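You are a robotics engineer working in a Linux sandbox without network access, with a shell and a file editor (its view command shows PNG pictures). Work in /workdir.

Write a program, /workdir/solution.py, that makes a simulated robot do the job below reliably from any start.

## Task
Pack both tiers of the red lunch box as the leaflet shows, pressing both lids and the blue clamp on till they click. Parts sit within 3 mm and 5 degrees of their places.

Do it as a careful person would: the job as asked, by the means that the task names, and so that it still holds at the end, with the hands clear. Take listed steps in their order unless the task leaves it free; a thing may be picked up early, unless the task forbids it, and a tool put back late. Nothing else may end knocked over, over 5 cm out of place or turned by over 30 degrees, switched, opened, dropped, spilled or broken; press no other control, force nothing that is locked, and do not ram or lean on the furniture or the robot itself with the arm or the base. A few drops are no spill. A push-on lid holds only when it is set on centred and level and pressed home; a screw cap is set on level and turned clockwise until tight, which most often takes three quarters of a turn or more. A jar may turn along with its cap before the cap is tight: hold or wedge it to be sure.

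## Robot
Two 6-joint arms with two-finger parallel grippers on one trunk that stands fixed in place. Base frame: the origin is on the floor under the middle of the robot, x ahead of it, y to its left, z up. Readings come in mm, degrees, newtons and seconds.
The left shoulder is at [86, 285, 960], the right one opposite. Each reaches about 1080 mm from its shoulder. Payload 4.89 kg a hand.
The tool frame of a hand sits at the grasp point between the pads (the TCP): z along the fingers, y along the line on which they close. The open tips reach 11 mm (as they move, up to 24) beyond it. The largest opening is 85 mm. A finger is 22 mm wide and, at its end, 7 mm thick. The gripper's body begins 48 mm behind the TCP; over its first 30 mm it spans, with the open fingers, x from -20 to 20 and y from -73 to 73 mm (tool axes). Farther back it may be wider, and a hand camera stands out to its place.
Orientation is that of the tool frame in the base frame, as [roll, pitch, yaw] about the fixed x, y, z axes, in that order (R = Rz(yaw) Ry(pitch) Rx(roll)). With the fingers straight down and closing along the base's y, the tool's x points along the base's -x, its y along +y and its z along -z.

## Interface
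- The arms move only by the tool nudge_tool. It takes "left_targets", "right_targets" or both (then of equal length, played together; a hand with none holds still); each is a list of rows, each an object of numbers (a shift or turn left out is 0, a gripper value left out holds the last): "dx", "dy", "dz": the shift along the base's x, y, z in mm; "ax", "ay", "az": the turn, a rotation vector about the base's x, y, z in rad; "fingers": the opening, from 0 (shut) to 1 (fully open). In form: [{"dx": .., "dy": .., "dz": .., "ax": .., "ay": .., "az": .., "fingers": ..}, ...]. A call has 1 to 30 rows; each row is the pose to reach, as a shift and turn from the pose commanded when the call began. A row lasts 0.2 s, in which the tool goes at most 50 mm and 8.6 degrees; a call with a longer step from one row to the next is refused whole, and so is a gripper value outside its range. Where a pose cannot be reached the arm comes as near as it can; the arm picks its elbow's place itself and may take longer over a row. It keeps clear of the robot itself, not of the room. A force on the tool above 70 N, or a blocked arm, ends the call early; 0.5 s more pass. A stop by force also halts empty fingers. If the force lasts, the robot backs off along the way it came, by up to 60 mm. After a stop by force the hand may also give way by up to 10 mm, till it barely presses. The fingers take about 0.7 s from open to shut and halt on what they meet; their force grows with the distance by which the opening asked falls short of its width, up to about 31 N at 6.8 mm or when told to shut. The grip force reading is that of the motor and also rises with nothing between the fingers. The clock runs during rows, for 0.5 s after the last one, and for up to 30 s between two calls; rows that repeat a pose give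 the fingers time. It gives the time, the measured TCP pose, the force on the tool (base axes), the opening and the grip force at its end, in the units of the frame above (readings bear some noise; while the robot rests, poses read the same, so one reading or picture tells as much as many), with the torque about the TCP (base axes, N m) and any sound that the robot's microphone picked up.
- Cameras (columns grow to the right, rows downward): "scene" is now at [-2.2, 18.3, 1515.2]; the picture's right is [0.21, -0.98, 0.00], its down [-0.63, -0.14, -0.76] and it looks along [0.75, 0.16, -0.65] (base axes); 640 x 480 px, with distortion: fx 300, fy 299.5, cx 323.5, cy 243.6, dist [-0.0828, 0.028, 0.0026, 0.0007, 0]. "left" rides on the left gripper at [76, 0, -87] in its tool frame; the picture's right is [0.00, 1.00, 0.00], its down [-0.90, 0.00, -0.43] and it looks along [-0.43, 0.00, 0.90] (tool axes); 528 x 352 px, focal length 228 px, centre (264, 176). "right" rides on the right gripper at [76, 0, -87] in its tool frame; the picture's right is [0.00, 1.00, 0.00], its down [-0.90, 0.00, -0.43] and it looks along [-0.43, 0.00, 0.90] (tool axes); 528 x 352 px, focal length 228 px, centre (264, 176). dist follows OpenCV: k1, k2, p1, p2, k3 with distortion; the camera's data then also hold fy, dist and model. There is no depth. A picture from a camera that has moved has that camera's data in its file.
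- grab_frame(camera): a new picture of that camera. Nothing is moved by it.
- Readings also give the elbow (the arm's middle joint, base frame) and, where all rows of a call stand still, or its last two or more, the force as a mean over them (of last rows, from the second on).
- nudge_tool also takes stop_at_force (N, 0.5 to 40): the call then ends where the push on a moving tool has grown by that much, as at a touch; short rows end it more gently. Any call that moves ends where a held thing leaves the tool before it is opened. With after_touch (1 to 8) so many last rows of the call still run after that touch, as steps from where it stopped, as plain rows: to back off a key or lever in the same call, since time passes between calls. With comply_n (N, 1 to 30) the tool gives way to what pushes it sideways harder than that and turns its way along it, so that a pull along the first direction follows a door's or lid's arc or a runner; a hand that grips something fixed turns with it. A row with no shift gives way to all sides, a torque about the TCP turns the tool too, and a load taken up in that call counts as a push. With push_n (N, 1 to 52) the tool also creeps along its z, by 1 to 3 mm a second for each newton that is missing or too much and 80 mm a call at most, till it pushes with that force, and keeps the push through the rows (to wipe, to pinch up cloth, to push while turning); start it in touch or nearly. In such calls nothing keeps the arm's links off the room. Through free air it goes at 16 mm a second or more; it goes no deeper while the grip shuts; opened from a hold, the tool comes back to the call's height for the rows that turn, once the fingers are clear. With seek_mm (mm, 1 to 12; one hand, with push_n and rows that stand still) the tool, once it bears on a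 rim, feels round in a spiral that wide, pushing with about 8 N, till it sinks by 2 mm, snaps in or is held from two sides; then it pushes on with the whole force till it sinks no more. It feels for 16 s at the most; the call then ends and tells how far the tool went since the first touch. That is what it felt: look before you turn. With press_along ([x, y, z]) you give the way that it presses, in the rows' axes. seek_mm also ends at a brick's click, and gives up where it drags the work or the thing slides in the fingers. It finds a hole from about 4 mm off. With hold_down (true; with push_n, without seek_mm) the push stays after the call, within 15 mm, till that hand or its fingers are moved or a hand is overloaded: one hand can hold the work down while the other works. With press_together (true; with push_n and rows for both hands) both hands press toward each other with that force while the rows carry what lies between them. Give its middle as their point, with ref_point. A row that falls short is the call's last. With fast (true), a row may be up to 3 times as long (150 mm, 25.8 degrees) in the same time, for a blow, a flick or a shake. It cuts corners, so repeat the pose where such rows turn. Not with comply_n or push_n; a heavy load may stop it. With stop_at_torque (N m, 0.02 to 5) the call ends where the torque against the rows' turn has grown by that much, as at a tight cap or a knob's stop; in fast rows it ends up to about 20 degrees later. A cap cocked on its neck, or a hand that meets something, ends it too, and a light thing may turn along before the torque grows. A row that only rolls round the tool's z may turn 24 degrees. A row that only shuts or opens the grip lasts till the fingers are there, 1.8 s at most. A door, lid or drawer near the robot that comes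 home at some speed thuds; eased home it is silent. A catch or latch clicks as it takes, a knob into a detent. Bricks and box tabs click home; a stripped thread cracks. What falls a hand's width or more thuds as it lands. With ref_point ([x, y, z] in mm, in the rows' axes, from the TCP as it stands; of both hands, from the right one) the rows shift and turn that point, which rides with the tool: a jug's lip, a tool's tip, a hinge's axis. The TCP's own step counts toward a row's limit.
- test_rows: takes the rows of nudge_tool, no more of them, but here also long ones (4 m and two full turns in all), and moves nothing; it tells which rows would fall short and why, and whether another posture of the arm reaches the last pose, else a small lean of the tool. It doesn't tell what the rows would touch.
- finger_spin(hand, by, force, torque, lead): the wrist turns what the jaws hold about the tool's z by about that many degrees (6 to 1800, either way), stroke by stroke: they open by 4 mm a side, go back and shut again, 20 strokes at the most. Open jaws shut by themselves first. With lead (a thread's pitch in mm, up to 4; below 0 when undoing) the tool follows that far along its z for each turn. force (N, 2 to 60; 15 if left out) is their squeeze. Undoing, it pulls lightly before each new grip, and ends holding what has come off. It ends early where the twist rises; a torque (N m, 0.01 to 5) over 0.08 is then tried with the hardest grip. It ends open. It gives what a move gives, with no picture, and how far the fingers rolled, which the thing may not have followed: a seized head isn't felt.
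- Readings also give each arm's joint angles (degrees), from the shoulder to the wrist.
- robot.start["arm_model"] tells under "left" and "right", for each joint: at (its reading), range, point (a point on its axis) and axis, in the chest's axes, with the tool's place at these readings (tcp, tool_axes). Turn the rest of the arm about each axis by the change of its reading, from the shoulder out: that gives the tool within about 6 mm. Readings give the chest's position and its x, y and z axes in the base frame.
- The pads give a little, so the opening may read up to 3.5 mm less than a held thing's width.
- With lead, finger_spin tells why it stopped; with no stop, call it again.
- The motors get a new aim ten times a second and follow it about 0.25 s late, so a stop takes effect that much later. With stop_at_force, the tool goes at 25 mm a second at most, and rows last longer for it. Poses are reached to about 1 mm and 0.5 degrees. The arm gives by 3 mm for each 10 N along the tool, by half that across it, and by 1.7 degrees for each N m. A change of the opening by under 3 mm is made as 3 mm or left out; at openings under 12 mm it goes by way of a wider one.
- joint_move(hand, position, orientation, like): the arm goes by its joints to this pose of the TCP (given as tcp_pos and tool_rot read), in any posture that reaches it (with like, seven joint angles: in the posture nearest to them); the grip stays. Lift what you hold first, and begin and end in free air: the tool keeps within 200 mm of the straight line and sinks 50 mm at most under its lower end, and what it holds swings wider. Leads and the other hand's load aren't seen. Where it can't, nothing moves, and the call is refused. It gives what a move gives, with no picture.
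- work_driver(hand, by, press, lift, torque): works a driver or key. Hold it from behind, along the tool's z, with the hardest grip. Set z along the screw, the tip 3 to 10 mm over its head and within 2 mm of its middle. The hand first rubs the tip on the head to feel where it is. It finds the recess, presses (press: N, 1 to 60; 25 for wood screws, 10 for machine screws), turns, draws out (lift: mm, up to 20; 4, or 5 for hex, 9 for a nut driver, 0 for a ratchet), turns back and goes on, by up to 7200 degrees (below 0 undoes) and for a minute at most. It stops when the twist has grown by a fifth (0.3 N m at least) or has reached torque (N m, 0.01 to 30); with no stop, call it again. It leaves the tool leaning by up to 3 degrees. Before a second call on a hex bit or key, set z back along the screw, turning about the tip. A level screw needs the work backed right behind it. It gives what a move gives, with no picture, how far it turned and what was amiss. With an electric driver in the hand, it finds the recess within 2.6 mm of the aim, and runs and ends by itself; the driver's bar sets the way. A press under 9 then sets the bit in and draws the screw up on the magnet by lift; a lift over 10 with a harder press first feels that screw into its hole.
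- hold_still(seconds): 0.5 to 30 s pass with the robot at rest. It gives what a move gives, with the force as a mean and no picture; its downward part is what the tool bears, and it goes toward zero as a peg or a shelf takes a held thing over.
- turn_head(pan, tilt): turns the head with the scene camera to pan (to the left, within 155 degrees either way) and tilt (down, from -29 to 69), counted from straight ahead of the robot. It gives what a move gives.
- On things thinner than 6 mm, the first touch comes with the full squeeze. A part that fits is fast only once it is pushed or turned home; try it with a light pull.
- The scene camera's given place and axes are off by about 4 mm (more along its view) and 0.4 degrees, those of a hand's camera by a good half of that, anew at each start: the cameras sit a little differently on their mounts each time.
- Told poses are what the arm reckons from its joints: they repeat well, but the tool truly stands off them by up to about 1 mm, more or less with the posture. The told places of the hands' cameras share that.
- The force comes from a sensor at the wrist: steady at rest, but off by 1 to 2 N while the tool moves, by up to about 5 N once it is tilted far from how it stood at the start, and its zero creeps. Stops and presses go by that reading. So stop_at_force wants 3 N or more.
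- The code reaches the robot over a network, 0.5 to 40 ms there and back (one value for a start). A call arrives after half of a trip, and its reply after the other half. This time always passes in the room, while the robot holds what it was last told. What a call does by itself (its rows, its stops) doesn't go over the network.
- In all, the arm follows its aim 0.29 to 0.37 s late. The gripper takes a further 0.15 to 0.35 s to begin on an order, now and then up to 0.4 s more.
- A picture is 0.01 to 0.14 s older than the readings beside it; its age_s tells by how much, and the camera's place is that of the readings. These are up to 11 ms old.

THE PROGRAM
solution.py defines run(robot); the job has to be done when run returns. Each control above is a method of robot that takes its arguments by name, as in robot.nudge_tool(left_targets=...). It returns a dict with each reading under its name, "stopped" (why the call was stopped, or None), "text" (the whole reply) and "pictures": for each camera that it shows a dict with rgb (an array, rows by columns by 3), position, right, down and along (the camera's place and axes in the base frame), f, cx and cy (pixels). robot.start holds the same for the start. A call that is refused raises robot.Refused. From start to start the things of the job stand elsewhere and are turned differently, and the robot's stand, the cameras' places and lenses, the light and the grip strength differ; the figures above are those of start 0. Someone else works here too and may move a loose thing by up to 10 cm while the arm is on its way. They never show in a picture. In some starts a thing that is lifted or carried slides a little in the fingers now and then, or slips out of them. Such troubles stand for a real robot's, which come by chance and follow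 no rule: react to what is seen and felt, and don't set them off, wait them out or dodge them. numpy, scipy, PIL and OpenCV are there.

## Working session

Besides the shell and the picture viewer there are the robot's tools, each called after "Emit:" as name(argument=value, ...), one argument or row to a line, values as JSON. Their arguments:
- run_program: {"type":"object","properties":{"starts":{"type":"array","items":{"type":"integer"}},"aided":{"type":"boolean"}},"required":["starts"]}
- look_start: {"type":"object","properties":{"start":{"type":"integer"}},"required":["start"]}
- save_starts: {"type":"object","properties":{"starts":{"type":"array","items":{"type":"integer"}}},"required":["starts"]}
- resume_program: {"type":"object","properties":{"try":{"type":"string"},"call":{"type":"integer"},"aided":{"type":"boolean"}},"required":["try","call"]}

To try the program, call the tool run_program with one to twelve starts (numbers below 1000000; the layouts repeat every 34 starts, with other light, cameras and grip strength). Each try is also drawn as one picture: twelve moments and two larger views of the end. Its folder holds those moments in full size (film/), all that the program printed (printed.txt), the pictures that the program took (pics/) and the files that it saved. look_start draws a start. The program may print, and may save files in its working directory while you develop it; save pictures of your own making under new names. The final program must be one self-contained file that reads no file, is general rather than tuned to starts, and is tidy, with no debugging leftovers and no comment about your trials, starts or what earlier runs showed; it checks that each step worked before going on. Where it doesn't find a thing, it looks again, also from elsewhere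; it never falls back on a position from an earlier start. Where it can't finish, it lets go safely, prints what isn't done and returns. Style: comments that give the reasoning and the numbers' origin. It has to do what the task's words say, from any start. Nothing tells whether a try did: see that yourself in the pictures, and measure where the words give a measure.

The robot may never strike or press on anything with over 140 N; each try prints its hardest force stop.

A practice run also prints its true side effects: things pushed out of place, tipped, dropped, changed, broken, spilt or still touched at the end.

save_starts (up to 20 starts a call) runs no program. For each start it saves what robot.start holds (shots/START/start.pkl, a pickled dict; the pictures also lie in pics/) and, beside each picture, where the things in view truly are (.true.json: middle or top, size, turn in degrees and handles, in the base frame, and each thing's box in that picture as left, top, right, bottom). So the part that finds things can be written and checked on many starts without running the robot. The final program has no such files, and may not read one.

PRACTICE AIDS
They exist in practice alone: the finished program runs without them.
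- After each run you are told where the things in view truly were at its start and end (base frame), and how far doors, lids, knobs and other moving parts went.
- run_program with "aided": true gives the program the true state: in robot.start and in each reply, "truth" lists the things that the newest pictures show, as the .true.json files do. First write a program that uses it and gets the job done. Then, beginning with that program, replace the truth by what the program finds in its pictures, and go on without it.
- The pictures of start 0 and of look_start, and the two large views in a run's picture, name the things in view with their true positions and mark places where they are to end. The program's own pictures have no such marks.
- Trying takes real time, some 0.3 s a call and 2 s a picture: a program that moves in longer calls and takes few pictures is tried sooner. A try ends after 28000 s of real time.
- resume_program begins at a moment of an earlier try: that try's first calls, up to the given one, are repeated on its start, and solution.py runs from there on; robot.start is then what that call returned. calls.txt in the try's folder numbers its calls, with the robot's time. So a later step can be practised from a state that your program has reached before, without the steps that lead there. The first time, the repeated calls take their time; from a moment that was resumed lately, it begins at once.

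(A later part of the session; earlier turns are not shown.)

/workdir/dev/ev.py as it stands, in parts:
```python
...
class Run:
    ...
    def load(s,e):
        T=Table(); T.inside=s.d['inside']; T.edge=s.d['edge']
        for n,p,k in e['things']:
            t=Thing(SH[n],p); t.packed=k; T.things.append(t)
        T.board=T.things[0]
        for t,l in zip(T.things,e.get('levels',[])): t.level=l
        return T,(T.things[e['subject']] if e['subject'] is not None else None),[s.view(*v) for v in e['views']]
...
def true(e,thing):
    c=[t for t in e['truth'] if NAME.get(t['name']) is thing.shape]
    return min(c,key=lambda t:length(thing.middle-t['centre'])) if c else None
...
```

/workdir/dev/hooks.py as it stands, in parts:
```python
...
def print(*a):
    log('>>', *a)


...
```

```bash
cd /workdir/src; cat c_vision.py
```

```text
# -------------------------------------------------------------------- vision

class Camera:
    """What is learned about one hand camera during the job."""

    # How far the told mount may be off: turn (degrees), shift (mm), zoom (%).
    DOUBT = np.array([0.3, 0.3, 0.3, 2.5, 2.5, 4, 0.3])

    def __init__(self, picture, tool):
        axes = np.array([picture[key] for key in ('right', 'down', 'along')], float).T
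        self.mount = inverse(tool) @ pose(picture['position'], axes)
        self.size = np.array(picture['rgb'].shape[1::-1])
        self.focal, self.centre = picture['f'], np.array([picture['cx'], picture['cy']]) - 0.5
        self.error = np.zeros(7)
        self.balance = np.ones(3, np.float32)


class View:
    """One picture, with the fingers masked out.  The camera's place is worked out from
    the tool's, so that what it measures shares the small errors of its own arm."""

    def __init__(self, rgb, camera, tool, opening):
        self.rgb, self.camera, self.tool = rgb, camera, tool
        self.size, self.centre = camera.size, camera.centre
        self.maps = {}
        self.update()
        self.free = self.finger_mask(opening)

    def update(self):
        """Takes over the camera's present calibration."""
        told, error = self.tool @ self.camera.mount, self.camera.error
        self.axes = turn(error[:3]) @ told[:3, :3].T
        self.eye = moved(told, error[3:6])
        self.focal = self.camera.focal * (1 + error[6] / 100)

    def project(self, points):
        local = (points - self.eye) @ self.axes.T
        return local[..., :2] / np.maximum(local[..., 2:], 1) * self.focal + self.centre

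    def paint(self, canvas, points, value):
        if ((points - self.eye) @ self.axes[2]).max() > 1:
            pixels = np.clip(self.project(points), -3e4, 3e4).round().astype(np.int32)
            cv2.fillConvexPoly(canvas, cv2.convexHull(pixels), value)

    def finger_mask(self, opening):
        fingers = np.zeros(self.size[::-1], np.uint8)
        for x0, x1, y0, y1, z0, z1 in hand_blocks(opening)[:7]:
            for side in (-1, 1):
                self.paint(fingers, moved(self.tool, block((x0, x1), (side * y0, side * y1), (z0, z1))), 1)
        # The border also covers the mount's error of a few mm.
        free = 1 - cv2.dilate(fingers, np.ones((11, 11)))
        free[:2] = free[-2:] = free[:, :2] = free[:, -2:] = 0
        return free

    def ignoring(self, thing):
        """A copy in which a part in the hand is masked out too."""
        cover, other = np.zeros_like(self.free), copy.copy(self)
        for points in thing.shape.outline:
            self.paint(cover, moved(thing.pose, points), 1)
        other.free = self.free * (1 - cv2.dilate(cover, disc(15)))
        self.level = other.level        # a white part must not pass for the table
        return other

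    def read(self, image, pixels):
        """The image's values at these pixels, 0 outside it."""
        flat = pixels.reshape(-1, 2).astype(np.float32)
        padded = np.vstack([flat, np.zeros((-len(flat) % 512 or 512, 2), np.float32)])
        values = cv2.remap(image, padded.reshape(-1, 512, 2), None, cv2.INTER_LINEAR)
        return values.reshape(len(padded), -1)[:len(flat)].reshape(pixels.shape[:-1] + image.shape[2:])

    def greys(self):
        """Places and colours of the roughly neutral pixels where the table may be."""
        pixels = self.project(block(np.arange(580, 1000, 5), np.arange(-560, 680, 5), [TABLE]))
        pixels = pixels[self.read(self.free, pixels) > 0]
        colours = self.read(self.rgb, pixels).astype(float)
        grey = (np.ptp(colours, axis=1) < 0.22 * colours.max(1)) & (colours.mean(1) > 60)
        return pixels[grey], colours[grey]

    def level(self):
        """The table's brightness, as a smooth function over the picture: the exposure
        changes from picture to picture, and the lamps light the table unevenly."""
        def terms(pixels):
            u, v = np.moveaxis((pixels - self.centre) / self.centre, -1, 0)
            return np.stack([np.ones_like(u), u, v, u * u, u * v, v * v], -1)

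        pixels, colours = self.greys()
        usual = 125.0
        known, brightness = terms(pixels), np.log(colours.mean(1) / usual)
        model = np.r_[np.median(np.r_[brightness, np.zeros(40)]), np.zeros(5)]
        for scale in (0.2, 0.1, 0.1, 0.07):
            weighted = known.T / (1 + ((brightness - known @ model) / scale) ** 2) ** 2
            model = np.linalg.solve(weighted @ known + 12 * np.eye(6), weighted @ brightness)
        everywhere = terms(np.indices(self.size).T) @ model
        return usual * np.exp(np.clip(everywhere, -0.45, 0.4)).astype(np.float32)[..., None]

    def balanced(self):
        return self.rgb / (self.camera.balance * self.level)

    def contrast(self):
        """Brightness, red-green and yellow-blue.  Brightness counts less, since
        shadows have edges too; the root evens out dark and bright regions."""
        r, g, b = np.sqrt(self.balanced() + 0.1).transpose(2, 0, 1) * 260
        return np.dstack([(r + g + b) / 4.5, r - g, (r + g) / 2 - b])

    def colour(self, name):
        """How much each pixel looks like this colour, 0 to 255."""
        if name not in self.maps:
            self.maps[name] = (255 * cv2.GaussianBlur(self.classify(name).astype(np.float32), (0, 0), 0.8)
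                               ).astype(np.uint8)
        return self.maps[name]

    def classify(self, name):
        smooth = cv2.GaussianBlur(self.balanced(), (0, 0), 0.7)
        hue, saturation, value = cv2.split(cv2.cvtColor(smooth, cv2.COLOR_RGB2HSV))
        hue = (hue + 60) % 360 - 60

        def within(colour):
            return np.logical_and.reduce([(low <= channel) & (channel <= high) for channel, (low, high)
                                          in zip((hue, saturation, value), COLOURS[colour])])

        def closed(mask, size):
            return cv2.morphologyEx(mask.astype(np.uint8), cv2.MORPH_CLOSE, disc(size))

        if name in COLOURS:
            return within(name)
        if name == 'rice':
            return closed(within('white') | within('black'), 5)
        if name == 'salad':
            return closed(within('green'), 21)
        # Toast has the board's colour, but a redder crust with pale seeds on it.
        blue = smooth[..., 2]
        seeds = within('wood') & (blue - cv2.morphologyEx(blue, cv2.MORPH_OPEN, disc(7)) > 0.09)
        crust = (26 < hue) & (hue < 33.8) & (saturation > 0.47) & (saturation < 0.75) & (value > 0.8)
        crust = closed(seeds | crust, 7)
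        return crust if name == 'crust' else np.maximum(crust, within('wood'))


def disc(size):
    return cv2.getStructuringElement(cv2.MORPH_ELLIPSE, (size, size))


def hidden(points, eye, things):
    """Which of the points some thing hides from the eye."""
    result = np.zeros(len(points), bool)
    if not len(points):
        return result
    points = points + 3 * unit(eye - points)     # what a thing rests on does not hide it
    middle = points.mean(0)
    spread = np.linalg.norm(points - middle, axis=1).max()
    for thing in things:
        along = np.clip((thing.middle - eye) @ (middle - eye) / length(middle - eye) ** 2, 0, 1)
        if length(eye + along * (middle - eye) - thing.middle) > thing.shape.radius + spread:
            continue
        local = inverse(thing.pose)
        planes = np.vstack(thing.shape.planes)
        starts = np.cumsum([0] + [len(p) for p in thing.shape.planes[:-1]])
        # The solids are shrunk a little so that they do not hide their own surface.
        at_eye = planes[:, :3] @ moved(local, eye) + planes[:, 3] + 0.4
        at_point = moved(local, points) @ planes[:, :3].T + planes[:, 3] + 0.4
        slope = at_eye - at_point
        crossing = at_eye / np.where(np.abs(slope) < 1e-9, 1e-9, slope)
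        enter = np.maximum.reduceat(np.where(slope >= 0, crossing, 0), starts, axis=1)
        leave = np.minimum.reduceat(np.where(slope < 0, crossing, 1), starts, axis=1)
        result |= (enter < leave).any(1)
    return result


def seen_edges(thing, view, others):
    """The thing's edge samples that show in the view: places, pixels, the edges'
    normals in the picture (outward on the outline), spacing, and which are outline."""
    edges, axes = thing.shape.edges, thing.pose[:3, :3]
    sight = unit(moved(inverse(thing.pose), view.eye) - edges[:, :3])
    facing = np.stack([(sight * edges[:, k:k + 3]).sum(1) for k in (6, 9)])
    outline = facing[0] * facing[1] < 0
    keep = outline | ((facing.min(0) > 0.15) & (edges[:, 12] > 0))
    edges, outline = edges[keep], outline[keep]
    points = moved(thing.pose, edges[:, :3])
    pixels = view.project(points)
    keep = view.read(view.free, pixels) > 0
    keep[keep] = ~hidden(points[keep], view.eye, others + [thing] * (len(thing.shape.planes) > 1))
    edges, outline, points, pixels = edges[keep], outline[keep], points[keep], pixels[keep]
    along = view.project(points + edges[:, 3:6] @ axes.T) - pixels
    normals = unit(along)[:, ::-1] * (1, -1)
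    outward = view.project(points + (edges[:, 6:9] + edges[:, 9:12]) @ axes.T) - pixels
    normals *= np.where((normals * outward).sum(1) < 0, -1, 1)[:, None]
    return points, pixels, normals, np.linalg.norm(along, axis=1), outline


def match_edges(view, colour, pixels, normals, outline, reach):
    """For each sample, how far along its normal the picture's edge is, and how clear."""
    step = 0.5 if reach < 4 else 1.0
    offsets = np.arange(-reach - 1, reach + 1.01, step)
    across = pixels[:, None] + offsets[:, None] * normals[:, None]
    aside = (normals[:, ::-1] * (1, -1))[:, None]
    profile = view.read(view.contrast, np.stack([across - aside, across, across + aside])).mean(0)
    strength = np.linalg.norm(profile[:, 2:] - profile[:, :-2], axis=2) / (2 * step)
    if reach > 2:
        # From afar, the right edge is the one where the thing's colour ends.
        mask = view.read(view.colour(colour), across) / 255
        strength = np.minimum(strength, 15 + strength / 4)
        strength += 50 * np.maximum(mask[:, :-2] - mask[:, 2:], 0) * outline[:, None] / (2 * step)
    offsets = offsets[1:-1]
    peak = (strength[:, 1:-1] >= strength[:, :-2]) & (strength[:, 1:-1] >= strength[:, 2:])
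    best = np.argmax((strength * np.exp(-(offsets / reach) ** 2))[:, 1:-1] * peak, axis=1)
    rows = np.arange(len(pixels))
    before, at, after = (strength[rows, best + k] for k in range(3))
    found = peak[rows, best]
    refined = offsets[best + 1] + found * step * (before - after) / np.minimum(2 * (before - 2 * at + after), -1e-6)
    return refined, found * np.clip((at - 2) / 8, 0, 1)


def leeway(shift, twist, axes=np.eye(3)):
    """Information matrix of a pose that may be off by so many mm and degrees along
    and about the axes."""
    matrix = np.zeros((6, 6))
    for k, doubt in ((0, shift), (3, twist)):
        matrix[k:k + 3, k:k + 3] = axes @ np.diag(np.ones(3) / np.square(doubt)) @ axes.T
    return matrix


LOOSE = leeway(20, 20)
RESTING = leeway((30, 30, 0.03), (0.02, 0.02, 30))


def fit(things, views, priors, others=(), reaches=(7, 5, 3, 2, 1.5), camera=None):
    """Moves the things until their edges lie on those in the views, searching ever
    more narrowly (reaches, in pixels).  Each prior holds a thing near where it was.
    If the views' camera is given, its errors are found along with the poses."""
    starts = [thing.pose for thing in things]
    size = 6 * len(things) + 7
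    lens = np.arange(size - 7, size)
    for reach in reaches:
        information, pull, groups = np.zeros((size, size)), np.zeros(size), []
        for i, (thing, start, prior) in enumerate(zip(things, starts, priors)):
            own = np.arange(6 * i, 6 * i + 6)
            information[np.ix_(own, own)] = prior + LOOSE
            pull[own] = prior @ np.r_[start[:3, 3] - thing.middle, turn_vector(start[:3, :3] @ thing.pose[:3, :3].T)]
            rest = [other for other in (*others, *things) if other is not thing]
            for view in views:
                points, pixels, normals, spacing, outline = seen_edges(thing, view, rest)
                if len(points) < 6:
                    continue
                miss, clear = match_edges(view, thing.shape.colour, pixels, normals, outline, reach)
                local = (points - view.eye) @ view.axes.T
                gain = np.c_[normals, -(normals * local[:, :2]).sum(1) / local[:, 2]] * view.focal / local[:, 2:]
                world = gain @ view.axes
                slopes, columns = [world, np.radians(np.cross(points - thing.middle, world))], own
                if camera:
                    slopes += [np.radians(np.cross(local, gain)), -gain,
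                               (normals * (pixels - view.centre)).sum(1, keepdims=True) / 100]
                    columns = np.r_[own, lens]
                groups.append((columns, np.hstack(slopes), miss, clear * np.minimum(spacing, 1.5)))
        information[lens, lens] = Camera.DOUBT ** -2.0
        pull[lens] = -camera.error * Camera.DOUBT ** -2.0 if camera else 0
        change = np.zeros(size)
        for scale in (reach / 2, reach / 3, reach / 4):
            matrix, vector = information.copy(), pull.copy()
            for columns, slopes, miss, weight in groups:
                robust = weight / (1 + ((miss - slopes @ change[columns]) / scale) ** 2) / max(scale, 1) ** 2
                matrix[np.ix_(columns, columns)] += slopes.T @ (slopes * robust[:, None])
                vector[columns] += slopes.T @ (miss * robust)
            change = np.linalg.solve(matrix, vector)
        for i, thing in enumerate(things):
            step = change[6 * i:6 * i + 6]
            thing.pose = pose(thing.middle + step[:3], turn(step[3:]) @ thing.pose[:3, :3])
        if camera:
            camera.error = camera.error + change[lens]
            for view in views:
                view.update()


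def seen_skin(thing, view, others, samples):
    """The skin samples' pixels, and which of them face the view and are not hidden."""
    points = moved(thing.pose, samples[:, :3])
    pixels = view.project(points)
    facing = (unit(view.eye - points) * (samples[:, 3:] @ thing.pose[:3, :3].T)).sum(1)
    keep = (facing > 0.3) & (view.read(view.free, pixels) > 0)
    keep[keep] = ~hidden(points[keep], view.eye, list(others) + [thing] * (len(thing.shape.planes) > 1))
    return pixels, keep


def in_view(thing, views, others):
    """Whether enough of the thing should show in one of the views to judge it by."""
    facing = [max((unit(view.eye - thing.middle) @ thing.pose[:3, :3] @ thing.shape.sparse[:, 3:].T > 0.3).sum(), 1)
              for view in views]
    return any(length(view.eye - thing.middle) < 400
               and seen_skin(thing, view, others, thing.shape.sparse)[1].sum() > 0.5 * count
               for view, count in zip(views, facing))


def edge_support(thing, view, others):
    """For the thing's edge samples in the view: how well each is borne out (0 to 1),
    its length in pixels, and the level direction across it."""
    _, pixels, normals, spacing, outline = seen_edges(thing, view, list(others))
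    if len(pixels) < 6:
        return np.empty((0, 4))
    miss, clear = match_edges(view, thing.shape.colour, pixels, normals, outline, 2)
    return np.c_[np.sqrt(clear) / (1 + (miss / 0.8) ** 2), spacing, unit(normals @ view.axes[:2, :2])]


def support(thing, views, others):
    """How well the views bear out the thing's pose, 0 to 1: the share of its edges
    that are there, times a factor for its colour."""
    edges, colours = np.vstack([edge_support(thing, view, others) for view in views]), [np.full(1, 0.5)]
    for view in views:
        pixels, seen = seen_skin(thing, view, others, thing.shape.sparse)
        colours.append(view.read(view.colour(thing.shape.colour), pixels[seen]) / 255)
    share = edges[:, 0] @ edges[:, 1] / (edges[:, 1].sum() + 5)
    return share * min(1.0, 0.2 + 1.4 * np.concatenate(colours).mean())


def weakest_support(thing, views, others):
    """The share of its edges that are there, in the direction in which that is least: a box that
    is shifted along its length still fits on two sides.  The hand's shadow does not spoil this."""
    edges = np.vstack([edge_support(thing, view, others) for view in views])
    ways = thing.pose[:2, :2] if thing.tilt < 45 else np.eye(2)
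    weights = edges[:, 1:2] * (edges[:, 2:] @ ways) ** 4
    return float(((edges[:, 0] @ weights + 10) / (weights.sum(0) + 20)).min())


def seeds(thing, views, others):
    """How much the upper face of a roll or toast looks strewn with sesame, which is black
    on the rolls and white on the toast.  A face that is not seen gets 1.3: more than
    a bare one, less than a strewn one."""
    roll = thing.shape is ROLL
    usual = 0.15 if roll else 0.1       # half the seeds' contrast
    xs = np.r_[-19:-11:0.8, 12:20:0.8] if roll else np.arange(-21, 21.1, 0.8)
    points = moved(thing.pose, block(xs, np.arange(-6.4, 6.5, 0.8), thing.shape.half[2:]))
    total, weight = 0.065, 0.05
    for view in views:
        facing = unit(view.eye - thing.middle) @ thing.pose[:3, 2]
        pixels = view.project(points)
        seen = (view.read(view.free, pixels) > 0) & ~hidden(points, view.eye, others)
        if facing > 0.25 and seen.any():
            scale = view.focal / length(view.eye - thing.middle)
            blue = view.rgb[..., 2].astype(np.float32)
            specks = cv2.morphologyEx(blue, cv2.MORPH_BLACKHAT if roll else cv2.MORPH_TOPHAT, disc(int(4 * scale + 2) | 1))
            contrast = np.percentile(view.read(specks, pixels[seen]), 90) / np.median(view.read(view.rgb[..., 0], pixels[seen]))
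            share = (facing * scale) ** 2 * seen.mean()
            total, weight = total + share * contrast / usual, weight + share
    return total / weight
```

```bash
cd /workdir/dev; cat hooks.py; cat build.py; cat lg.py; cat ev.py; ls; ls ../runs | tail -30
```

```text
# ======================= development hooks (not part of the final program)
import pickle, time, traceback
np.set_printoptions(suppress=True, precision=1, linewidth=200)
_NAME = {'lunch box': BOX, 'box divider': DIVIDER, 'side dish tier': TIER, 'rice roll': ROLL, 'sesame toast finger': TOAST, 'salad cup': SALAD, 'stew cup': STEW, 'omelette slice': OMELETTE, 'small sausage': SAUSAGE, 'cherry tomato': TOMATO, 'broccoli floret': BROCCOLI}
_S = dict(truth=[], calls=0, pics=0, t=0, events=[], job=None, seen={}, verbose=False, last=None)


class _Robot:
    def __init__(self, robot):
        self._r = robot; self.start = robot.start; self.Refused = robot.Refused

    def __getattr__(self, name):
        f = getattr(self._r, name)

        def call(**kw):
            rep = f(**kw); _S['calls'] += 1; _S['last'] = rep
            if name == 'grab_frame':
                _S['pics'] += 1; _S['truth'] = rep.get('truth') or []
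            _S['t'] = rep.get('time_s', _S['t'])
            if rep.get('heard') or (rep.get('stopped') and 'as much as was asked' not in rep['stopped']):
                log('   !', rep.get('heard'), (rep.get('stopped') or '')[:200])
            return rep
        return call


def log(*a):
    with open('log.txt', 'a') as f:
        _print(f"[{_S['calls']}]", *a, file=f)


import builtins
_print = builtins.print


def print(*a):
    log('>>', *a)


def _true(thing):
    c = [t for t in _S['truth'] if _NAME.get(t['name']) is thing.shape]
    return min(c, key=lambda t: length(thing.middle - t['centre'])) if c else None


def _err(thing):
    t = _true(thing)
    if not t:
        return '(no truth)'
    sh = thing.shape
    y = t['yaw'] + (90 if sh in (ROLL, TOAST, DIVIDER) else 0)
    dy = (heading(thing.pose[:3, 0]) - y + 90) % 180 - 90 if sh.form != 'round' else 0
    return f"err {thing.middle - t['centre']} yaw {dy:.1f} tilt {thing.tilt:.0f}/{t['tilt']}"


def _event(kind, thing, views, **more):
    job = _S['job']
    _S['events'].append(dict(kind=kind, call=_S['calls'], subject=job.table.things.index(thing) if thing in job.table.things else None,
        things=[(t.shape.name, t.pose, t.packed) for t in job.table.things], levels=[t.level for t in job.table.things], truth=_S['truth'],
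        views=[(v.number, v.side, v.tool, v.opening) for v in views], **more))


def _wrap(cls, name):
    def deco(g):
        f = getattr(cls, name)
        static = isinstance(cls.__dict__[name], staticmethod)
        h = lambda *a, **k: g(f, *a, **k)
        setattr(cls, name, staticmethod(h) if static else h)
    return deco


@_wrap(Arm, 'look')
def _(f, arm):
    v = f(arm); v.number, v.side, v.opening = _S['calls'], arm.side, arm.opening
    _S['view'] = v
    return v


@_wrap(Job, 'take_stock')
def _(f, job):
    _S['job'] = job; f(job)
    log('stock', ' '.join(f'{t.shape.name[:3]}{t.score:.2f}' for t in job.table.things), 'bias', [round(a.bias, 2) for a in job.arms], [a.camera.error for a in job.arms])


@_wrap(Table, 'locate')
def _(f, table, thing, views, radius):
    _event('locate', thing, views, radius=radius); before = thing.pose
    r = f(table, thing, views, radius)
    s = ''
    if thing.shape in (ROLL, TOAST):
        s = np.array([seeds(Thing(thing.shape, thing.pose @ pose(axes=turn(X * a))), views, table.without(thing)) for a in (0, 90, 180, 270)])
    log(f'  locate {thing.shape.name} r{radius} {r} at {thing.middle} s{thing.score:.2f} moved {length(thing.middle - before[:3, 3]):.1f}', _err(thing), s)
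    return r


@_wrap(Table, 'follow')
def _(f, table, base, views, *ignored):
    _event('follow', base, views); before = base.pose
    r = f(table, base, views, *ignored)
    log(f'  follow {base.shape.name} s{base.score:.2f} moved {base.middle - before[:3, 3]} {heading(base.pose[:3, 0]) - heading(before[:3, 0]):.2f}', _err(base))
    return r


@_wrap(Job, 'carry')
def _(f, job, thing, move, place=None):
    if move:
        a, b = move.start @ move.grip.tool, move.goal @ move.grip.tool
        log(f'MOVE {thing.shape.name} {move.arm.side} -> {"place" if place else move.goal[:3, 3]} c{move.cost:.1f} g{move.grip.cost:.1f} w{move.grip.width:.0f} lean {angle(a[:3, 2], -Z):.0f}>{angle(b[:3, 2], -Z):.0f} tilt {thing.tilt:.0f}>{angle(move.goal[:3, 2], Z):.0f}')
    return f(job, thing, move, place)


@_wrap(Job, 'measure_load')
def _(f, job, arm):
    before, thing = arm.hold, arm.load
    try:
        return f(job, arm)
    finally:
        now = thing.pose; thing.pose = arm.tool @ before; _event('load', thing, [_S['view']]); thing.pose = now
        log(f'  in hand s{thing.score:.2f} shift {arm.hold[:3, 3] - before[:3, 3]} turn {turn_vector(arm.hold[:3, :3] @ before[:3, :3].T)} opening {arm.opening}', _err(thing))


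@_wrap(Fitting, 'next_offset')
def _(f, fitting, offset, above, lever):
    r = f(fitting, offset, above, lever)
    log(f'  feel at {np.round(offset, 2)} above {above:.1f} lever {lever} F {_S["F"]:.1f} -> {r}')
    return r


@_wrap(Job, 'feel')
def _(f, arm, free):
    r = f(arm, free); _S['F'] = arm.force[2] - free[0][2]
    return r


@_wrap(Job, 'press_home')
def _(f, arm, tool):
    out = []; go = arm.go; _S['F'] = 0
    def logged(*a, **k):
        r = go(*a, **k); out.append(f'{arm.tool[2, 3] - tool[2, 3]:.1f}/{arm.force[2]:.0f}N/{length(arm.torque[:2]) / 1000:.1f}'); return r
    arm.go = logged; z = arm.tool[2, 3] - tool[2, 3]
    try:
        r = f(arm, tool)
    finally:
        del arm.go
    log(f'  press from {z:.1f}: {r}', ' '.join(out))
    return r


@_wrap(Arm, 'close_on')
def _(f, arm, grip):
    out = []; sense = arm.sense
    def logged(*a):
        r = sense(*a); out.append(f'{arm.opening}/{r[2]:.1f}'); return r
    arm.sense = logged
    try:
        r = f(arm, grip)
    finally:
        del arm.sense
    log(f'  close w{grip.width:.1f} {r} {arm.opening}/{arm.squeeze}', ' '.join(out))
    return r


@_wrap(Arm, 'go')
def _(f, arm, target, *a, **k):
    r = f(arm, target, *a, **k)
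    if r and arm.tool[2, 3] - target[2, 3] > 2 and (not arm.load or arm.load.shape.form != 'flat'):
        log(f'  stop {arm.tool[2, 3] - target[2, 3]:.1f} above; F {arm.tool[:3, :3].T @ arm.force} T {arm.tool[:3, :3].T @ arm.torque}')
    return r


@_wrap(Job, 'let_go')
def _(f, job, arm, opening, lift):
    log(f'  let go at bottom {arm.load.corners()[:, 2].min() - TABLE if arm.load else 0:.1f} F {arm.force} opening {arm.opening}>{opening:.1f}')
    f(job, arm, opening, lift)


@_wrap(Job, 'misplaced')
def _(f, job, place, allowed):
    r = f(job, place, allowed); thing = place.thing; base = job.base_of(place); goal = place.pose(base)
    t, b = _true(thing), _true(base); s = ''
    if t and b:
        a = min((b['yaw'], b['yaw'] + 180), key=lambda a: -turn(Z * a)[:, 0] @ base.pose[:3, 0])
        s = f"TRUE {turn(Z * -a) @ (np.array(t['centre']) - b['centre']) * (1, 1, 0) - place.local[:3, 3]} tilt {t['tilt']}"
    if r or not place.done:
        log(f'  check {thing.shape.name} {"OFF" if r else "ok"} {base.pose[:3, :3].T @ (thing.middle - goal[:3, 3])} turn {mismatch(thing.shape, thing.pose, goal):.1f}', s)
    return r


_run = run


def run(robot):
    t0 = time.time()
    try:
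        _run(_Robot(robot))
    except Exception:
        print(traceback.format_exc().strip())
    job = _S['job']
    if job:
        pickle.dump(dict(events=_S['events'], inside=job.table.inside, edge=job.table.edge,
                         cameras={a.side: a.camera.__dict__ for a in job.arms}), open('events.pkl', 'wb'))
    _print(open('log.txt').read().splitlines()[-1][:200])
    log('END', _S['t'], 'pics', _S['pics'], 'real', round(time.time() - t0), 'cpu', round(time.process_time()))
import sys,glob
src=''.join(open(f).read() for f in sorted(glob.glob('/workdir/src/*.py')))
for extra in sys.argv[1:]:
    src+=open(f'/workdir/dev/{extra}.py').read()
compile(src,'solution.py','exec'); open('/workdir/solution.py','w').write(src); print(len(src.splitlines()),'lines')
"""compact log: lg.py RUN [from to]"""
import sys,glob,re
for d in sorted(glob.glob(f'/workdir/runs/{sys.argv[1]}*')):
    L=open(d+'/log.txt').read().splitlines(); print('==',d.split('/')[-1]); 
    lo,hi=(int(sys.argv[2]),int(sys.argv[3])) if len(sys.argv)>3 else (0,1e9)
    if len(sys.argv)>3:
        for l in L:
            m=re.match(r'\[(\d+)\]',l)
            if not m or lo<=int(m[1])<=hi: print(re.sub(' +',' ',l)[:175])
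        continue
    line=''; last=None; n=0
    def flush():
        global line,last,n
        if line:
            print(line[:330])
        line=''
    for l in L:
        l=re.sub(' +',' ',l)
        m=re.match(r'\[(\d+)\] ?(.*)',l)
        if not m: flush(); print(l[:160]); continue
        c,t=m[1],m[2]
        if t.startswith('MOVE'):
            flush(); k=re.match(r'MOVE (.*) (left|right) -> (.*) c([\d.]+) g\S+ w(\d+) lean (\S+) tilt (\S+)',t)
            line=f"{c} {k[1][:5]} {k[2][0]}{'>' if k[3]=='place' else '~'} c{float(k[4]):.0f} w{k[5]}"+(f" L{k[6]}" if k[6]!='0>0' else '')+(f" T{k[7]}" if k[7]!='0>0' else '')
        elif t.startswith('feel'): line+='.'
        elif t.startswith('press'): line+=' P'+('+' if 'True' in t else '-')
        elif t.startswith('stop'): line+=' '+t
        elif t.startswith('close') and ('False' in t or t.count('/')>2): line+=' '+t[:70]
        elif t.startswith('check'):
            k=re.match(r'check (.*) (ok|OFF) (\[.*?\]) turn (\S+) ?(.*)',t); 
            tr=re.search(r'TRUE \[ ?(\S+) (\S+) .*tilt (\d+)',k[5])
            line+=f" {k[2]}"+(f" {k[1][:4]}{k[3]}t{k[4]}" if k[2]=='OFF' else '')+(f" ({tr[1]},{tr[2]},t{tr[3]})" if tr else '')
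        elif t.startswith('>>'): line+=' >>'+t[3:].replace('Trying again: ','').replace('; the commanded pose is now the measured one','')[:75]
        elif t.startswith('! None'): line+=' !left' if 'left the tool' in t else ' !'+t[7:60]
        elif t.startswith('!') and 'snap' not in t: line+=' '+t[:20]
        elif t.startswith('END'): flush(); print(t)
    flush()
from data import *
np.set_printoptions(suppress=True, precision=2, linewidth=200)
SH={s.name:s for s in vars(sol).values() if isinstance(s,Shape)}
NAME = {'lunch box': BOX, 'box divider': DIVIDER, 'side dish tier': TIER, 'rice roll': ROLL, 'sesame toast finger': TOAST, 'salad cup': SALAD, 'stew cup': STEW, 'omelette slice': OMELETTE, 'small sausage': SAUSAGE, 'cherry tomato': TOMATO, 'broccoli floret': BROCCOLI}
class Run:
    def __init__(s,name):
        s.dir=f'/workdir/runs/{name}'; s.name=name; s.d=pickle.load(open(s.dir+'/events.pkl','rb')); s.cams={}
        for k,v in s.d['cameras'].items():
            c=Camera.__new__(Camera); c.__dict__.update(v); s.cams[k]=c
        s.events=s.d['events']
        files=sorted((f for f in glob.glob(s.dir+'/pics/*.png') if not os.path.basename(f).startswith('000')),key=lambda f:int(os.path.basename(f).split('_')[0]))
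        grabs=[int(l.split()[0]) for l in open(s.dir+'/calls.txt') if 'grab_frame' in l]
        s.files=dict(zip(grabs[::-1],files[::-1]))
    def view(s,n,side,tool,op):
        v=View(cv2.imread(s.files[n])[:,:,::-1].copy(),s.cams[side],tool,op); v.number=n; return v
    def load(s,e):
        T=Table(); T.inside=s.d['inside']; T.edge=s.d['edge']
        for n,p,k in e['things']:
            t=Thing(SH[n],p); t.packed=k; T.things.append(t)
        T.board=T.things[0]
        for t,l in zip(T.things,e.get('levels',[])): t.level=l
        return T,(T.things[e['subject']] if e['subject'] is not None else None),[s.view(*v) for v in e['views']]
    def select(s,kind,name=None):
        return [e for e in s.events if e['kind']==kind and e['subject'] is not None and name in (None,e['things'][e['subject']][0])]
def true(e,thing):
    c=[t for t in e['truth'] if NAME.get(t['name']) is thing.shape]
    return min(c,key=lambda t:length(thing.middle-t['centre'])) if c else None
def runs(*pats):
    return [Run(os.path.basename(d)) for p in pats for d in sorted(glob.glob(f'/workdir/runs/{p}*')) if os.path.exists(d+'/events.pkl')]
all.sh
build.py
data.py
e1.py
e10.py
e11.py
e12.py
e13.py
e14.py
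e15.py
e16.py
e17.py
e2.py
e3.py
e4.py
e5.py
e6.py
e7.py
e8.py
e9.py
ed.py
ev.py
exp1.py
exp2.py
exp3.py
exp4.py
exp5.py
exp6.py
exp7.py
exp8.py
explib.py
fx.py
hooks.py
lg.py
m1.py
m2.py
m3.py
meas.py
p1.py
p2.py
p3.py
shapefit.py
sol.py
survey_prog.py
t1.py
t10.py
t11.py
t12.py
t13.py
t14.py
t2.py
t3.py
t4.py
t5.py
t6.py
t7.py
t8.py
t9.py
014_start34
014_start37
015_start34
016_start34
016_start37
017_start37
018_start34
018_start37
018_start38
019_start34
019_start36
019_start37
019_start38
019_start39
019_start40
020_start34
020_start36
020_start39
020_start40
021_start34
021_start39
021_start40
022_start36
022_start39
022_start41
023_start39
024_start36
024_start39
024_start41
024_start43
```

```bash
cd /workdir/runs; grep -H -B3 -A3 "thud" 0{18,19,20,21,22,23,24}_*/log.txt | sed 's/  */ /g' | cut -c1-170 | grep -v "^--" | sed 's#/log.txt##' | head -80; cat 024_start41/printed.txt | tail -5; ls 024_start41
```

```text
024_start36-[761] locate omelette slice r15 True at [896. 168.6 742.1] s0.76 moved 0.8 err [ 0. -0.4 0.1] yaw 0.6 tilt 0/0 
024_start36-[761] MOVE omelette slice left -> place c6.5 g0.8 w40 lean 0>0 tilt 0>0
024_start36-[772] close w40.3 True 38.4/1.0 38.4/0.8
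024_start36:[774] ! thud 
024_start36-[776] in hand s0.54 shift [ 0. -0. 0.2] turn [0.2 0.9 0.2] opening 37.2 err [-22.9 2.9 50. ] yaw -0.0 tilt 1/0
024_start36-[776] follow upper tier s0.79 moved [-0.4 0.2 0. ] 0.05 err [-0.1 -0. 0.2] yaw 0.1 tilt 0/0
024_start36-[778] stop 17.4 above; F [-0.7 -0. 0.7] T [-4.6 70.6 0.3]
[132] >> Stopping: the divider does not get into its place. Not done: divider, rice roll, rice roll, rice roll, toast finger, toast finger, white lid, upper tier, salad cup, stew cup, omelette slice, 
calls.txt
events.pkl
film
film.png
log.txt
pics
printed.txt
solution.pygrep: 023_*/log.txt: No such file or directory
```

```bash
cd /workdir/runs; grep -H -B3 -A4 "left the tool\|slid\|slip" 0{18,19,20,21,22,24}_*/log.txt | sed 's/  */ /g' | cut -c1-150 | grep -v "^--" | sed 's#/log.txt##' | grep -A4 -B3 "Trying again.*left the tool" | head -90; head -c 1500 024_start41/calls.txt
```

```text
019_start34-[1737] MOVE red lid left -> place c0.0 g0.0 w26 lean 0>0 tilt 0>0
019_start34-[1744] close w26.0 True 25.8/30.8 
019_start34:[1745] ! None stopped in row 3 (left hand): the held thing left the tool; the commanded pose is now the measured one
019_start34:[1745] >> Trying again: the left arm was stopped in row 3 (left hand): the held thing left the tool; the commanded pose is now the
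019_start34-[1745] let go at bottom 24.4 F [ 0.2 0.4 -0.9] opening 0.0>0.0
019_start34-[1752] locate red lid r15 True at [768.2 421.5 740.7] s0.88 moved 1.3 (no truth) 
019_start34-[1752] MOVE red lid left -> place c0.0 g0.0 w26 lean 0>0 tilt 0>0
019_start34-[1759] close w26.0 True 25.8/30.8 
--
019_start38-[106] follow lunch box s0.00 moved [0. 0. 0.] 0.00 err [ 0.8 -0.6 -0. ] yaw 0.5 tilt 0/0
019_start38-[106] >> Trying again: the lunch box is not where it was.
019_start38:[107] ! None stopped in row 19 (left hand): the held thing left the tool; the commanded pose is now the measured one
019_start38:[107] >> Trying again: the left arm was stopped in row 19 (left hand): the held thing left the tool; the commanded pose is now the
019_start38-[107] let go at bottom 40.6 F [-0.1 0. 0. ] opening 0.0>0.0
019_start38-[113] locate lunch box r15 True at [757. 76.1 753.2] s0.68 moved 0.3 err [ 1. -0.9 0.2] yaw 0.4 tilt 0/0 
019_start38-[118] locate white lid r15 True at [704.2 600.3 740.8] s0.87 moved 0.4 (no truth) 
019_start38-[118] MOVE white lid left -> place c0.0 g0.0 w6 lean 0>0 tilt 0>0
--
019_start38-[2369] MOVE red lid left -> place c0.0 g0.0 w26 lean 0>1 tilt 0>1
019_start38-[2376] close w26.0 True 26.0/44.1 
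019_start38:[2378] ! None stopped in row 5 (left hand): the held thing left the tool; the commanded pose is now the measured one
019_start38:[2378] >> Trying again: the left arm was stopped in row 5 (left hand): the held thing left the tool; the commanded pose is now the
019_start38-[2378] >> Stopping: the red lid does not get into its place. Not done: red lid, clamp
019_start38-[2378] let go at bottom 124.1 F [0.8 0.5 0. ] opening 0.0>0.0
019_start38-[2380] END 3058.1 pics 123 real 1283 cpu 39
019_start40-[298] locate white lid r15 True at [752.5 391.6 740.1] s0.78 moved 1.0 (no truth) 
019_start40-[298] MOVE white lid left -> place c0.0 g0.0 w6 lean 0>0 tilt 0>0
019_start40-[305] close w6.0 True 6.1/41.3 
019_start40:[307] ! None stopped in row 12 (left hand): the held thing left the tool; the commanded pose is now the measured one
019_start40:[307] >> Trying again: the left arm was stopped in row 12 (left hand): the held thing left the tool; the commanded pose is now the
019_start40-[307] let go at bottom 76.7 F [0.3 0.8 0.3] opening 0.0>0.0
019_start40-[314] locate white lid r15 False at [687.1 195.1 750. ] s0.78 moved 0.0 (no truth) 
019_start40-[314] >> The white lid is not where it was; looking for it.
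019_start40-[321] locate white lid r160 True at [715.6 295.5 768.4] s0.58 moved 106.0 (no truth) 
--
019_start40-[1535] feel at [-1.3 1.3 0.4] above 9.2 lever [69.4 -8.8] F 4.9 -> [0.7 0.3 0.5]
019_start40-[1547] feel at [0.9 0.6 0.4] above 9.1 lever [62.1 15.9] F 4.0 -> [ 0.3 -0.4 -0.8]
019_start40:[1548] ! None stopped in row 2 (left hand): the held thing left the tool; the commanded pose is now the measured one
019_start40:[1548] >> Trying again: the left arm was stopped in row 2 (left hand): the held thing left the tool; the commanded pose is now the
019_start40-[1548] let go at bottom 105.7 F [-0.4 0.5 2.7] opening 0.0>0.0
019_start40-[1549] ! snap 
019_start40-[1555] locate red lid r15 True at [767.2 29.8 803.3] s0.45 moved 1.3 (no truth) 
019_start40-[1555] MOVE red lid left -> place c0.0 g0.0 w26 lean 0>0 tilt 0>0
--
021_start34-[62] MOVE divider left -> place c0.0 g0.0 w3 lean 0>0 tilt 0>0
021_start34-[69] close w2.9 True 2.7/25.8 
021_start34:[71] ! None stopped in row 4 (left hand): the held thing left the tool; the commanded pose is now the measured one
021_start34:[71] >> Trying again: the left arm was stopped in row 4 (left hand): the held thing left the tool; the commanded pose is now the m
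021_start34-[71] let go at bottom 75.5 F [ 0.3 0.4 -1.1] opening 0.0>0.0
021_start34-[77] locate divider r15 True at [581. 203.8 747.1] s0.75 moved 4.2 err [ 1. -0.2 0.1] yaw 0.4 tilt 0/0 
021_start34-[77] MOVE divider left -> place c0.0 g0.0 w3 lean 0>0 tilt 0>0
021_start34-[83] close w2.9 True 2.7/25.9 
021_start34:[85] ! None stopped in row 7 (left hand): the held thing left the tool; the commanded pose is now the measured one
021_start34:[85] >> Trying again: the left arm was stopped in row 7 (left hand): the held thing left the tool; the commanded pose is now the m
021_start34-[85] let go at bottom 75.0 F [-0.3 -0.1 0.2] opening 0.0>0.0
021_start34-[91] locate divider r15 True at [587.7 204.8 747.1] s0.74 moved 15.6 err [0.7 0.8 0.1] yaw 0.2 tilt 180/0 
021_start34-[91] >> Trying again: the divider cannot be gripped.
021_start34-[91] >> Stopping: enough. Not done: divider, white lid, upper tier, red lid, clamp
--
022_start41-[267] MOVE rice roll left -> place c2.4 g0.8 w52 lean 0>0 tilt 0>0
022_start41-[278] close w52.0 True 47.6/1.4 47.6/1.5
022_start41:[280] ! None stopped in row 2 (left hand): the held thing left the tool; the commanded pose is now the measured one
022_start41:[280] >> Trying again: the left arm was stopped in row 2 (left hand): the held thing left the tool; the commanded pose is now the 
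022_start41-[286] let go at bottom 0.8 F [-0.2 -0.1 0.2] opening 47.6>68.0
022_start41-[296] locate rice roll r15 True at [641.9 48. 745.4] s0.79 moved 1.9 err [-0.1 0. 0.4] yaw -0.3 tilt 0/0 [2.3 1.1 1.3 1. ]
022_start41-[296] MOVE rice roll left -> place c0.8 g0.0 w52 lean 0>0 tilt 0>0
022_start41-[307] close w52.0 True 48.0/1.3 48.0/1.3
022_start41:[309] ! None stopped in row 3 (left hand): the held thing left the tool; the commanded pose is now the measured one
022_start41:[309] >> Trying again: the left arm was stopped in row 3 (left hand): the held thing left the tool; the commanded pose is now the 
022_start41-[315] let go at bottom 0.3 F [-0.4 -0.2 0.2] opening 47.6>68.0
022_start41-[325] locate rice roll r15 True at [638.9 48. 745.4] s0.77 moved 0.7 err [-0.1 0. 0.4] yaw -0.1 tilt 0/0 [2.2 0.9 1.3 0.7]
022_start41-[325] MOVE rice roll left -> place c0.8 g0.0 w52 lean 0>0 tilt 0>0
022_start41-[336] close w52.0 True 48.8/0.8 48.8/1.1
--
024_start41-[61] MOVE divider left -> place c1.7 g0.0 w3 lean 10>10 tilt 0>0
024_start41-[68] close w2.9 True 2.8/37.1 
024_start41:[70] ! None stopped in row 19 (left hand): the held thing left the tool; the commanded pose is now the measured one
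024_start41:[70] >> Trying again: the left arm was stopped in row 19 (left hand): the held thing left the tool; the commanded pose is now the 
024_start41-[70] let go at bottom 74.7 F [-0.8 -0.4 -1. ] opening 0.0>0.0
024_start41-[77] locate divider r15 True at [846.4 167.5 736.9] s0.73 moved 74.2 err [ 0.4 0.5 -0.1] yaw -35.9 tilt 90/90 
024_start41-[77] >> Trying again: the divider cannot be gripped.
024_start41-[82] locate divider r15 True at [846.6 167.4 736.9] s0.70 moved 0.2 err [ 0.6 0.4 -0.1] yaw -35.8 tilt 90/90 
1 3.5 s nudge_tool
2 6.6 s nudge_tool
3 10.7 s nudge_tool
4 10.7 s grab_frame
5 13.4 s nudge_tool
6 13.4 s grab_frame
7 16.1 s nudge_tool
8 16.1 s grab_frame
9 19.8 s nudge_tool
10 19.9 s grab_frame
11 22.4 s nudge_tool
12 22.4 s grab_frame
13 25.7 s nudge_tool
14 25.7 s grab_frame
15 28.2 s nudge_tool
16 28.3 s grab_frame
17 32.4 s nudge_tool
18 32.4 s grab_frame
19 35.3 s nudge_tool
20 35.3 s grab_frame
21 38.0 s nudge_tool
22 38.0 s grab_frame
23 42.7 s nudge_tool
24 46.8 s nudge_tool
25 46.9 s grab_frame
26 49.6 s nudge_tool
27 49.6 s grab_frame
28 52.3 s nudge_tool
29 52.3 s grab_frame
30 56.0 s nudge_tool
31 56.0 s grab_frame
32 58.5 s nudge_tool
33 58.6 s grab_frame
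34 61.9 s nudge_tool
35 61.9 s grab_frame
36 64.4 s nudge_tool
37 64.4 s grab_frame
38 68.5 s nudge_tool
39 68.6 s grab_frame
40 71.5 s nudge_tool
41 71.5 s grab_frame
42 74.2 s nudge_tool
43 74.2 s grab_frame
44 97.9 s nudge_tool
45 101.4 s nudge_tool
46 104.4 s nudge_tool
47 105.5 s nudge_tool
48 106.8 s nudge_tool
49 111.7 s nudge_tool
50 113.0 s nudge_tool
51 115.5 s nudge_tool
52 120.0 s nudge_tool
53 123.0 s nudge_tool
54 124.1 s nudge_tool
55 125.4 s nudge_tool
56 129.3 s nudge_tool
57 132.5 s nudge_tool
58 132.6 s grab_frame
59 137.5 s nudge_tool
60 138.9 s nudge_tool
61 139.0 s grab_frame
62 141.7 s nudge_tool
63 146.6 s nudge_tool
64 151.3 s nudge_tool
65 151.4 s grab_frame
66 152.5 s nudge_tool
67 154.8 s nudge_tool
68 156.6 s nudge_tool
69 157.9 s nudge_tool
70 162.3 s nudge_tool
71 163.6 s nudg
```

```bash
cd /workdir/dev; cat ed.py; cat exp8.py | head -40; cat data.py; cat e16.py | head -30; python - <<'E'
import json,glob
for f in sorted(glob.glob('/workdir/shots/*/pics/*scene*.true.json'))[:40]:
    d=json.load(open(f)); d=d if isinstance(d,list) else d.get('things',d)
    b=[t for t in d if 'broc' in t['name']]
    if b: print(f.split('/')[3],b)
E
```

```text
def sub(f,a,b):
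    f='/workdir/src/'+f if '/' not in f else f
    s=open(f).read(); assert s.count(a)==1,(f,a,s.count(a)); open(f,'w').write(s.replace(a,b))


def run(robot):
    job = Job(robot); arm = job.arms[0]
    job.table.board = None
    t = [t for t in robot.start['truth'] if t['name'] == 'lunch box'][0]
    c = np.array(t['centre'], float)
    job.arms[1].go(shifted(job.arms[1].aim, (-50, -250, 0)))
    yaw = (t['yaw'] + 90) % 180 - 90
    axes = turn(Z * yaw) @ turn(Y * 180)
    c = c + turn(Z * t['yaw']) @ X * 0
    ax = turn(Z * yaw) @ X
    c = c + ax * 55
    arm.go(pose((c[0], c[1], 900), axes))
    for w in (78, 72, 68, 64, 60, 56, 52, 48, 44, 40):
        arm.go(pose((c[0], c[1], 776 + 6 + tip_reach(w)), axes))
        arm.set_fingers(w, 6)
        w = arm.opening
        r = arm.go(pose((c[0], c[1], 734.5 + tip_reach(w)), axes), 1.5, stop_at_force=4)
        arm.go(shifted(arm.aim, Z * -1.5), pressing=True)
        f, tq, _ = arm.sense(2)
        _print(f'opening {w} > {arm.opening} stop {r} depth below rim {776 - (arm.tool[2, 3] - tip_reach(arm.opening)):.1f} beyond gap {49 - arm.opening / 2:.1f} F {f} T {tq}')
        arm.rise(10)
import sys,pickle,glob,time,cv2,numpy as np
import os
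src=''.join(open(f).read() for f in sorted(glob.glob('/workdir/src/*.py')))
if not os.path.exists("/workdir/dev/sol.py") or open("/workdir/dev/sol.py").read()!=src: open("/workdir/dev/sol.py","w").write(src)
from sol import *
import sol
def mkview(f,cam):
    p=pickle.load(open(f,'rb')); v=View(p['rgb'],cam,pose(p['tcp'],p['R']),p['w']); v.picture=p; v.name=os.path.basename(f)[:-4]; return v
def mkcam(f):
    p=pickle.load(open(f,'rb')); return Camera(p,pose(p['tcp'],p['R']))
def survey(s):
    cams={k:mkcam(f'/workdir/runs/008_start{s}/sv_{k}_0.pkl') for k in ('left','right')}; vs=[]
    for k in cams:
        l=[mkview(f'/workdir/runs/008_start{s}/sv_{k}_{i}.pkl',cams[k]) for i in range(10)]
        g=np.vstack([v.greys()[1] for v in l]); cams[k].balance=np.median(g/g.mean(1,keepdims=True),0).astype(np.float32); vs+=l
    return cams,vs,pickle.load(open(f'/workdir/runs/008_start{s}/scene.pkl','rb'))['truth']
def draw(v,things,S=2,others=None):
    im=cv2.resize((255*(v.rgb/255.)**.75).astype(np.uint8),None,fx=S,fy=S,interpolation=cv2.INTER_CUBIC)
    for t in things:
        for u in seen_edges(t,v,[o for o in (things if others is None else others) if o is not t])[1]:
            cv2.circle(im,tuple((((u+.5)*S-.5)*16).astype(int)),10,(0,255,255),-1,cv2.LINE_AA,4)
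    return im
def crop(v,t,things,size=200,margin=1.25):
    c=v.project(t.middle); h=t.shape.radius*margin*v.focal/((t.middle-v.eye)@v.axes[2])+3; S=size/2/h
    A=np.array([[S,0,size/2-c[0]*S],[0,S,size/2-c[1]*S]]); im=cv2.warpAffine((255*(v.rgb/255.)**.75).astype(np.uint8),A,(size,size),flags=cv2.INTER_CUBIC)
    for u in seen_edges(t,v,[o for o in things if o is not t])[1]: cv2.circle(im,tuple(((u*S+A[:,2])*16).astype(int)),10,(0,255,255),-1,cv2.LINE_AA,4)
    return im
def sheet(ims,cols,out='/workdir/tmp/a.png'):
    ims=list(ims)
    while len(ims)%cols: ims.append(ims[0]*0)
    cv2.imwrite(out,np.vstack([np.hstack(ims[i:i+cols]) for i in range(0,len(ims),cols)])[:,:,::-1])
from ev import *
def raw(v,t,size,m):
    c=v.project(t.middle); h=t.shape.radius*m*v.focal/((t.middle-v.eye)@v.axes[2])+3; S=size/2/h
    A=np.array([[S,0,size/2-c[0]*S],[0,S,size/2-c[1]*S]]); return cv2.warpAffine((255*(v.rgb/255.)**.6).astype(np.uint8),A,(size,size),flags=cv2.INTER_CUBIC)
if __name__=='__main__':
  ims=[]
  for r in runs('024_start3'):
    E=r.select('locate','broccoli')
    for e in (E[:2]+E[-3:] if '39' in r.name else E[:4]):
        T,t,vs=r.load(e); T.locate(t,vs,15); ims+=[raw(v,t,200,1.3) for v in vs][:3]
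  sheet(ims,6)
```

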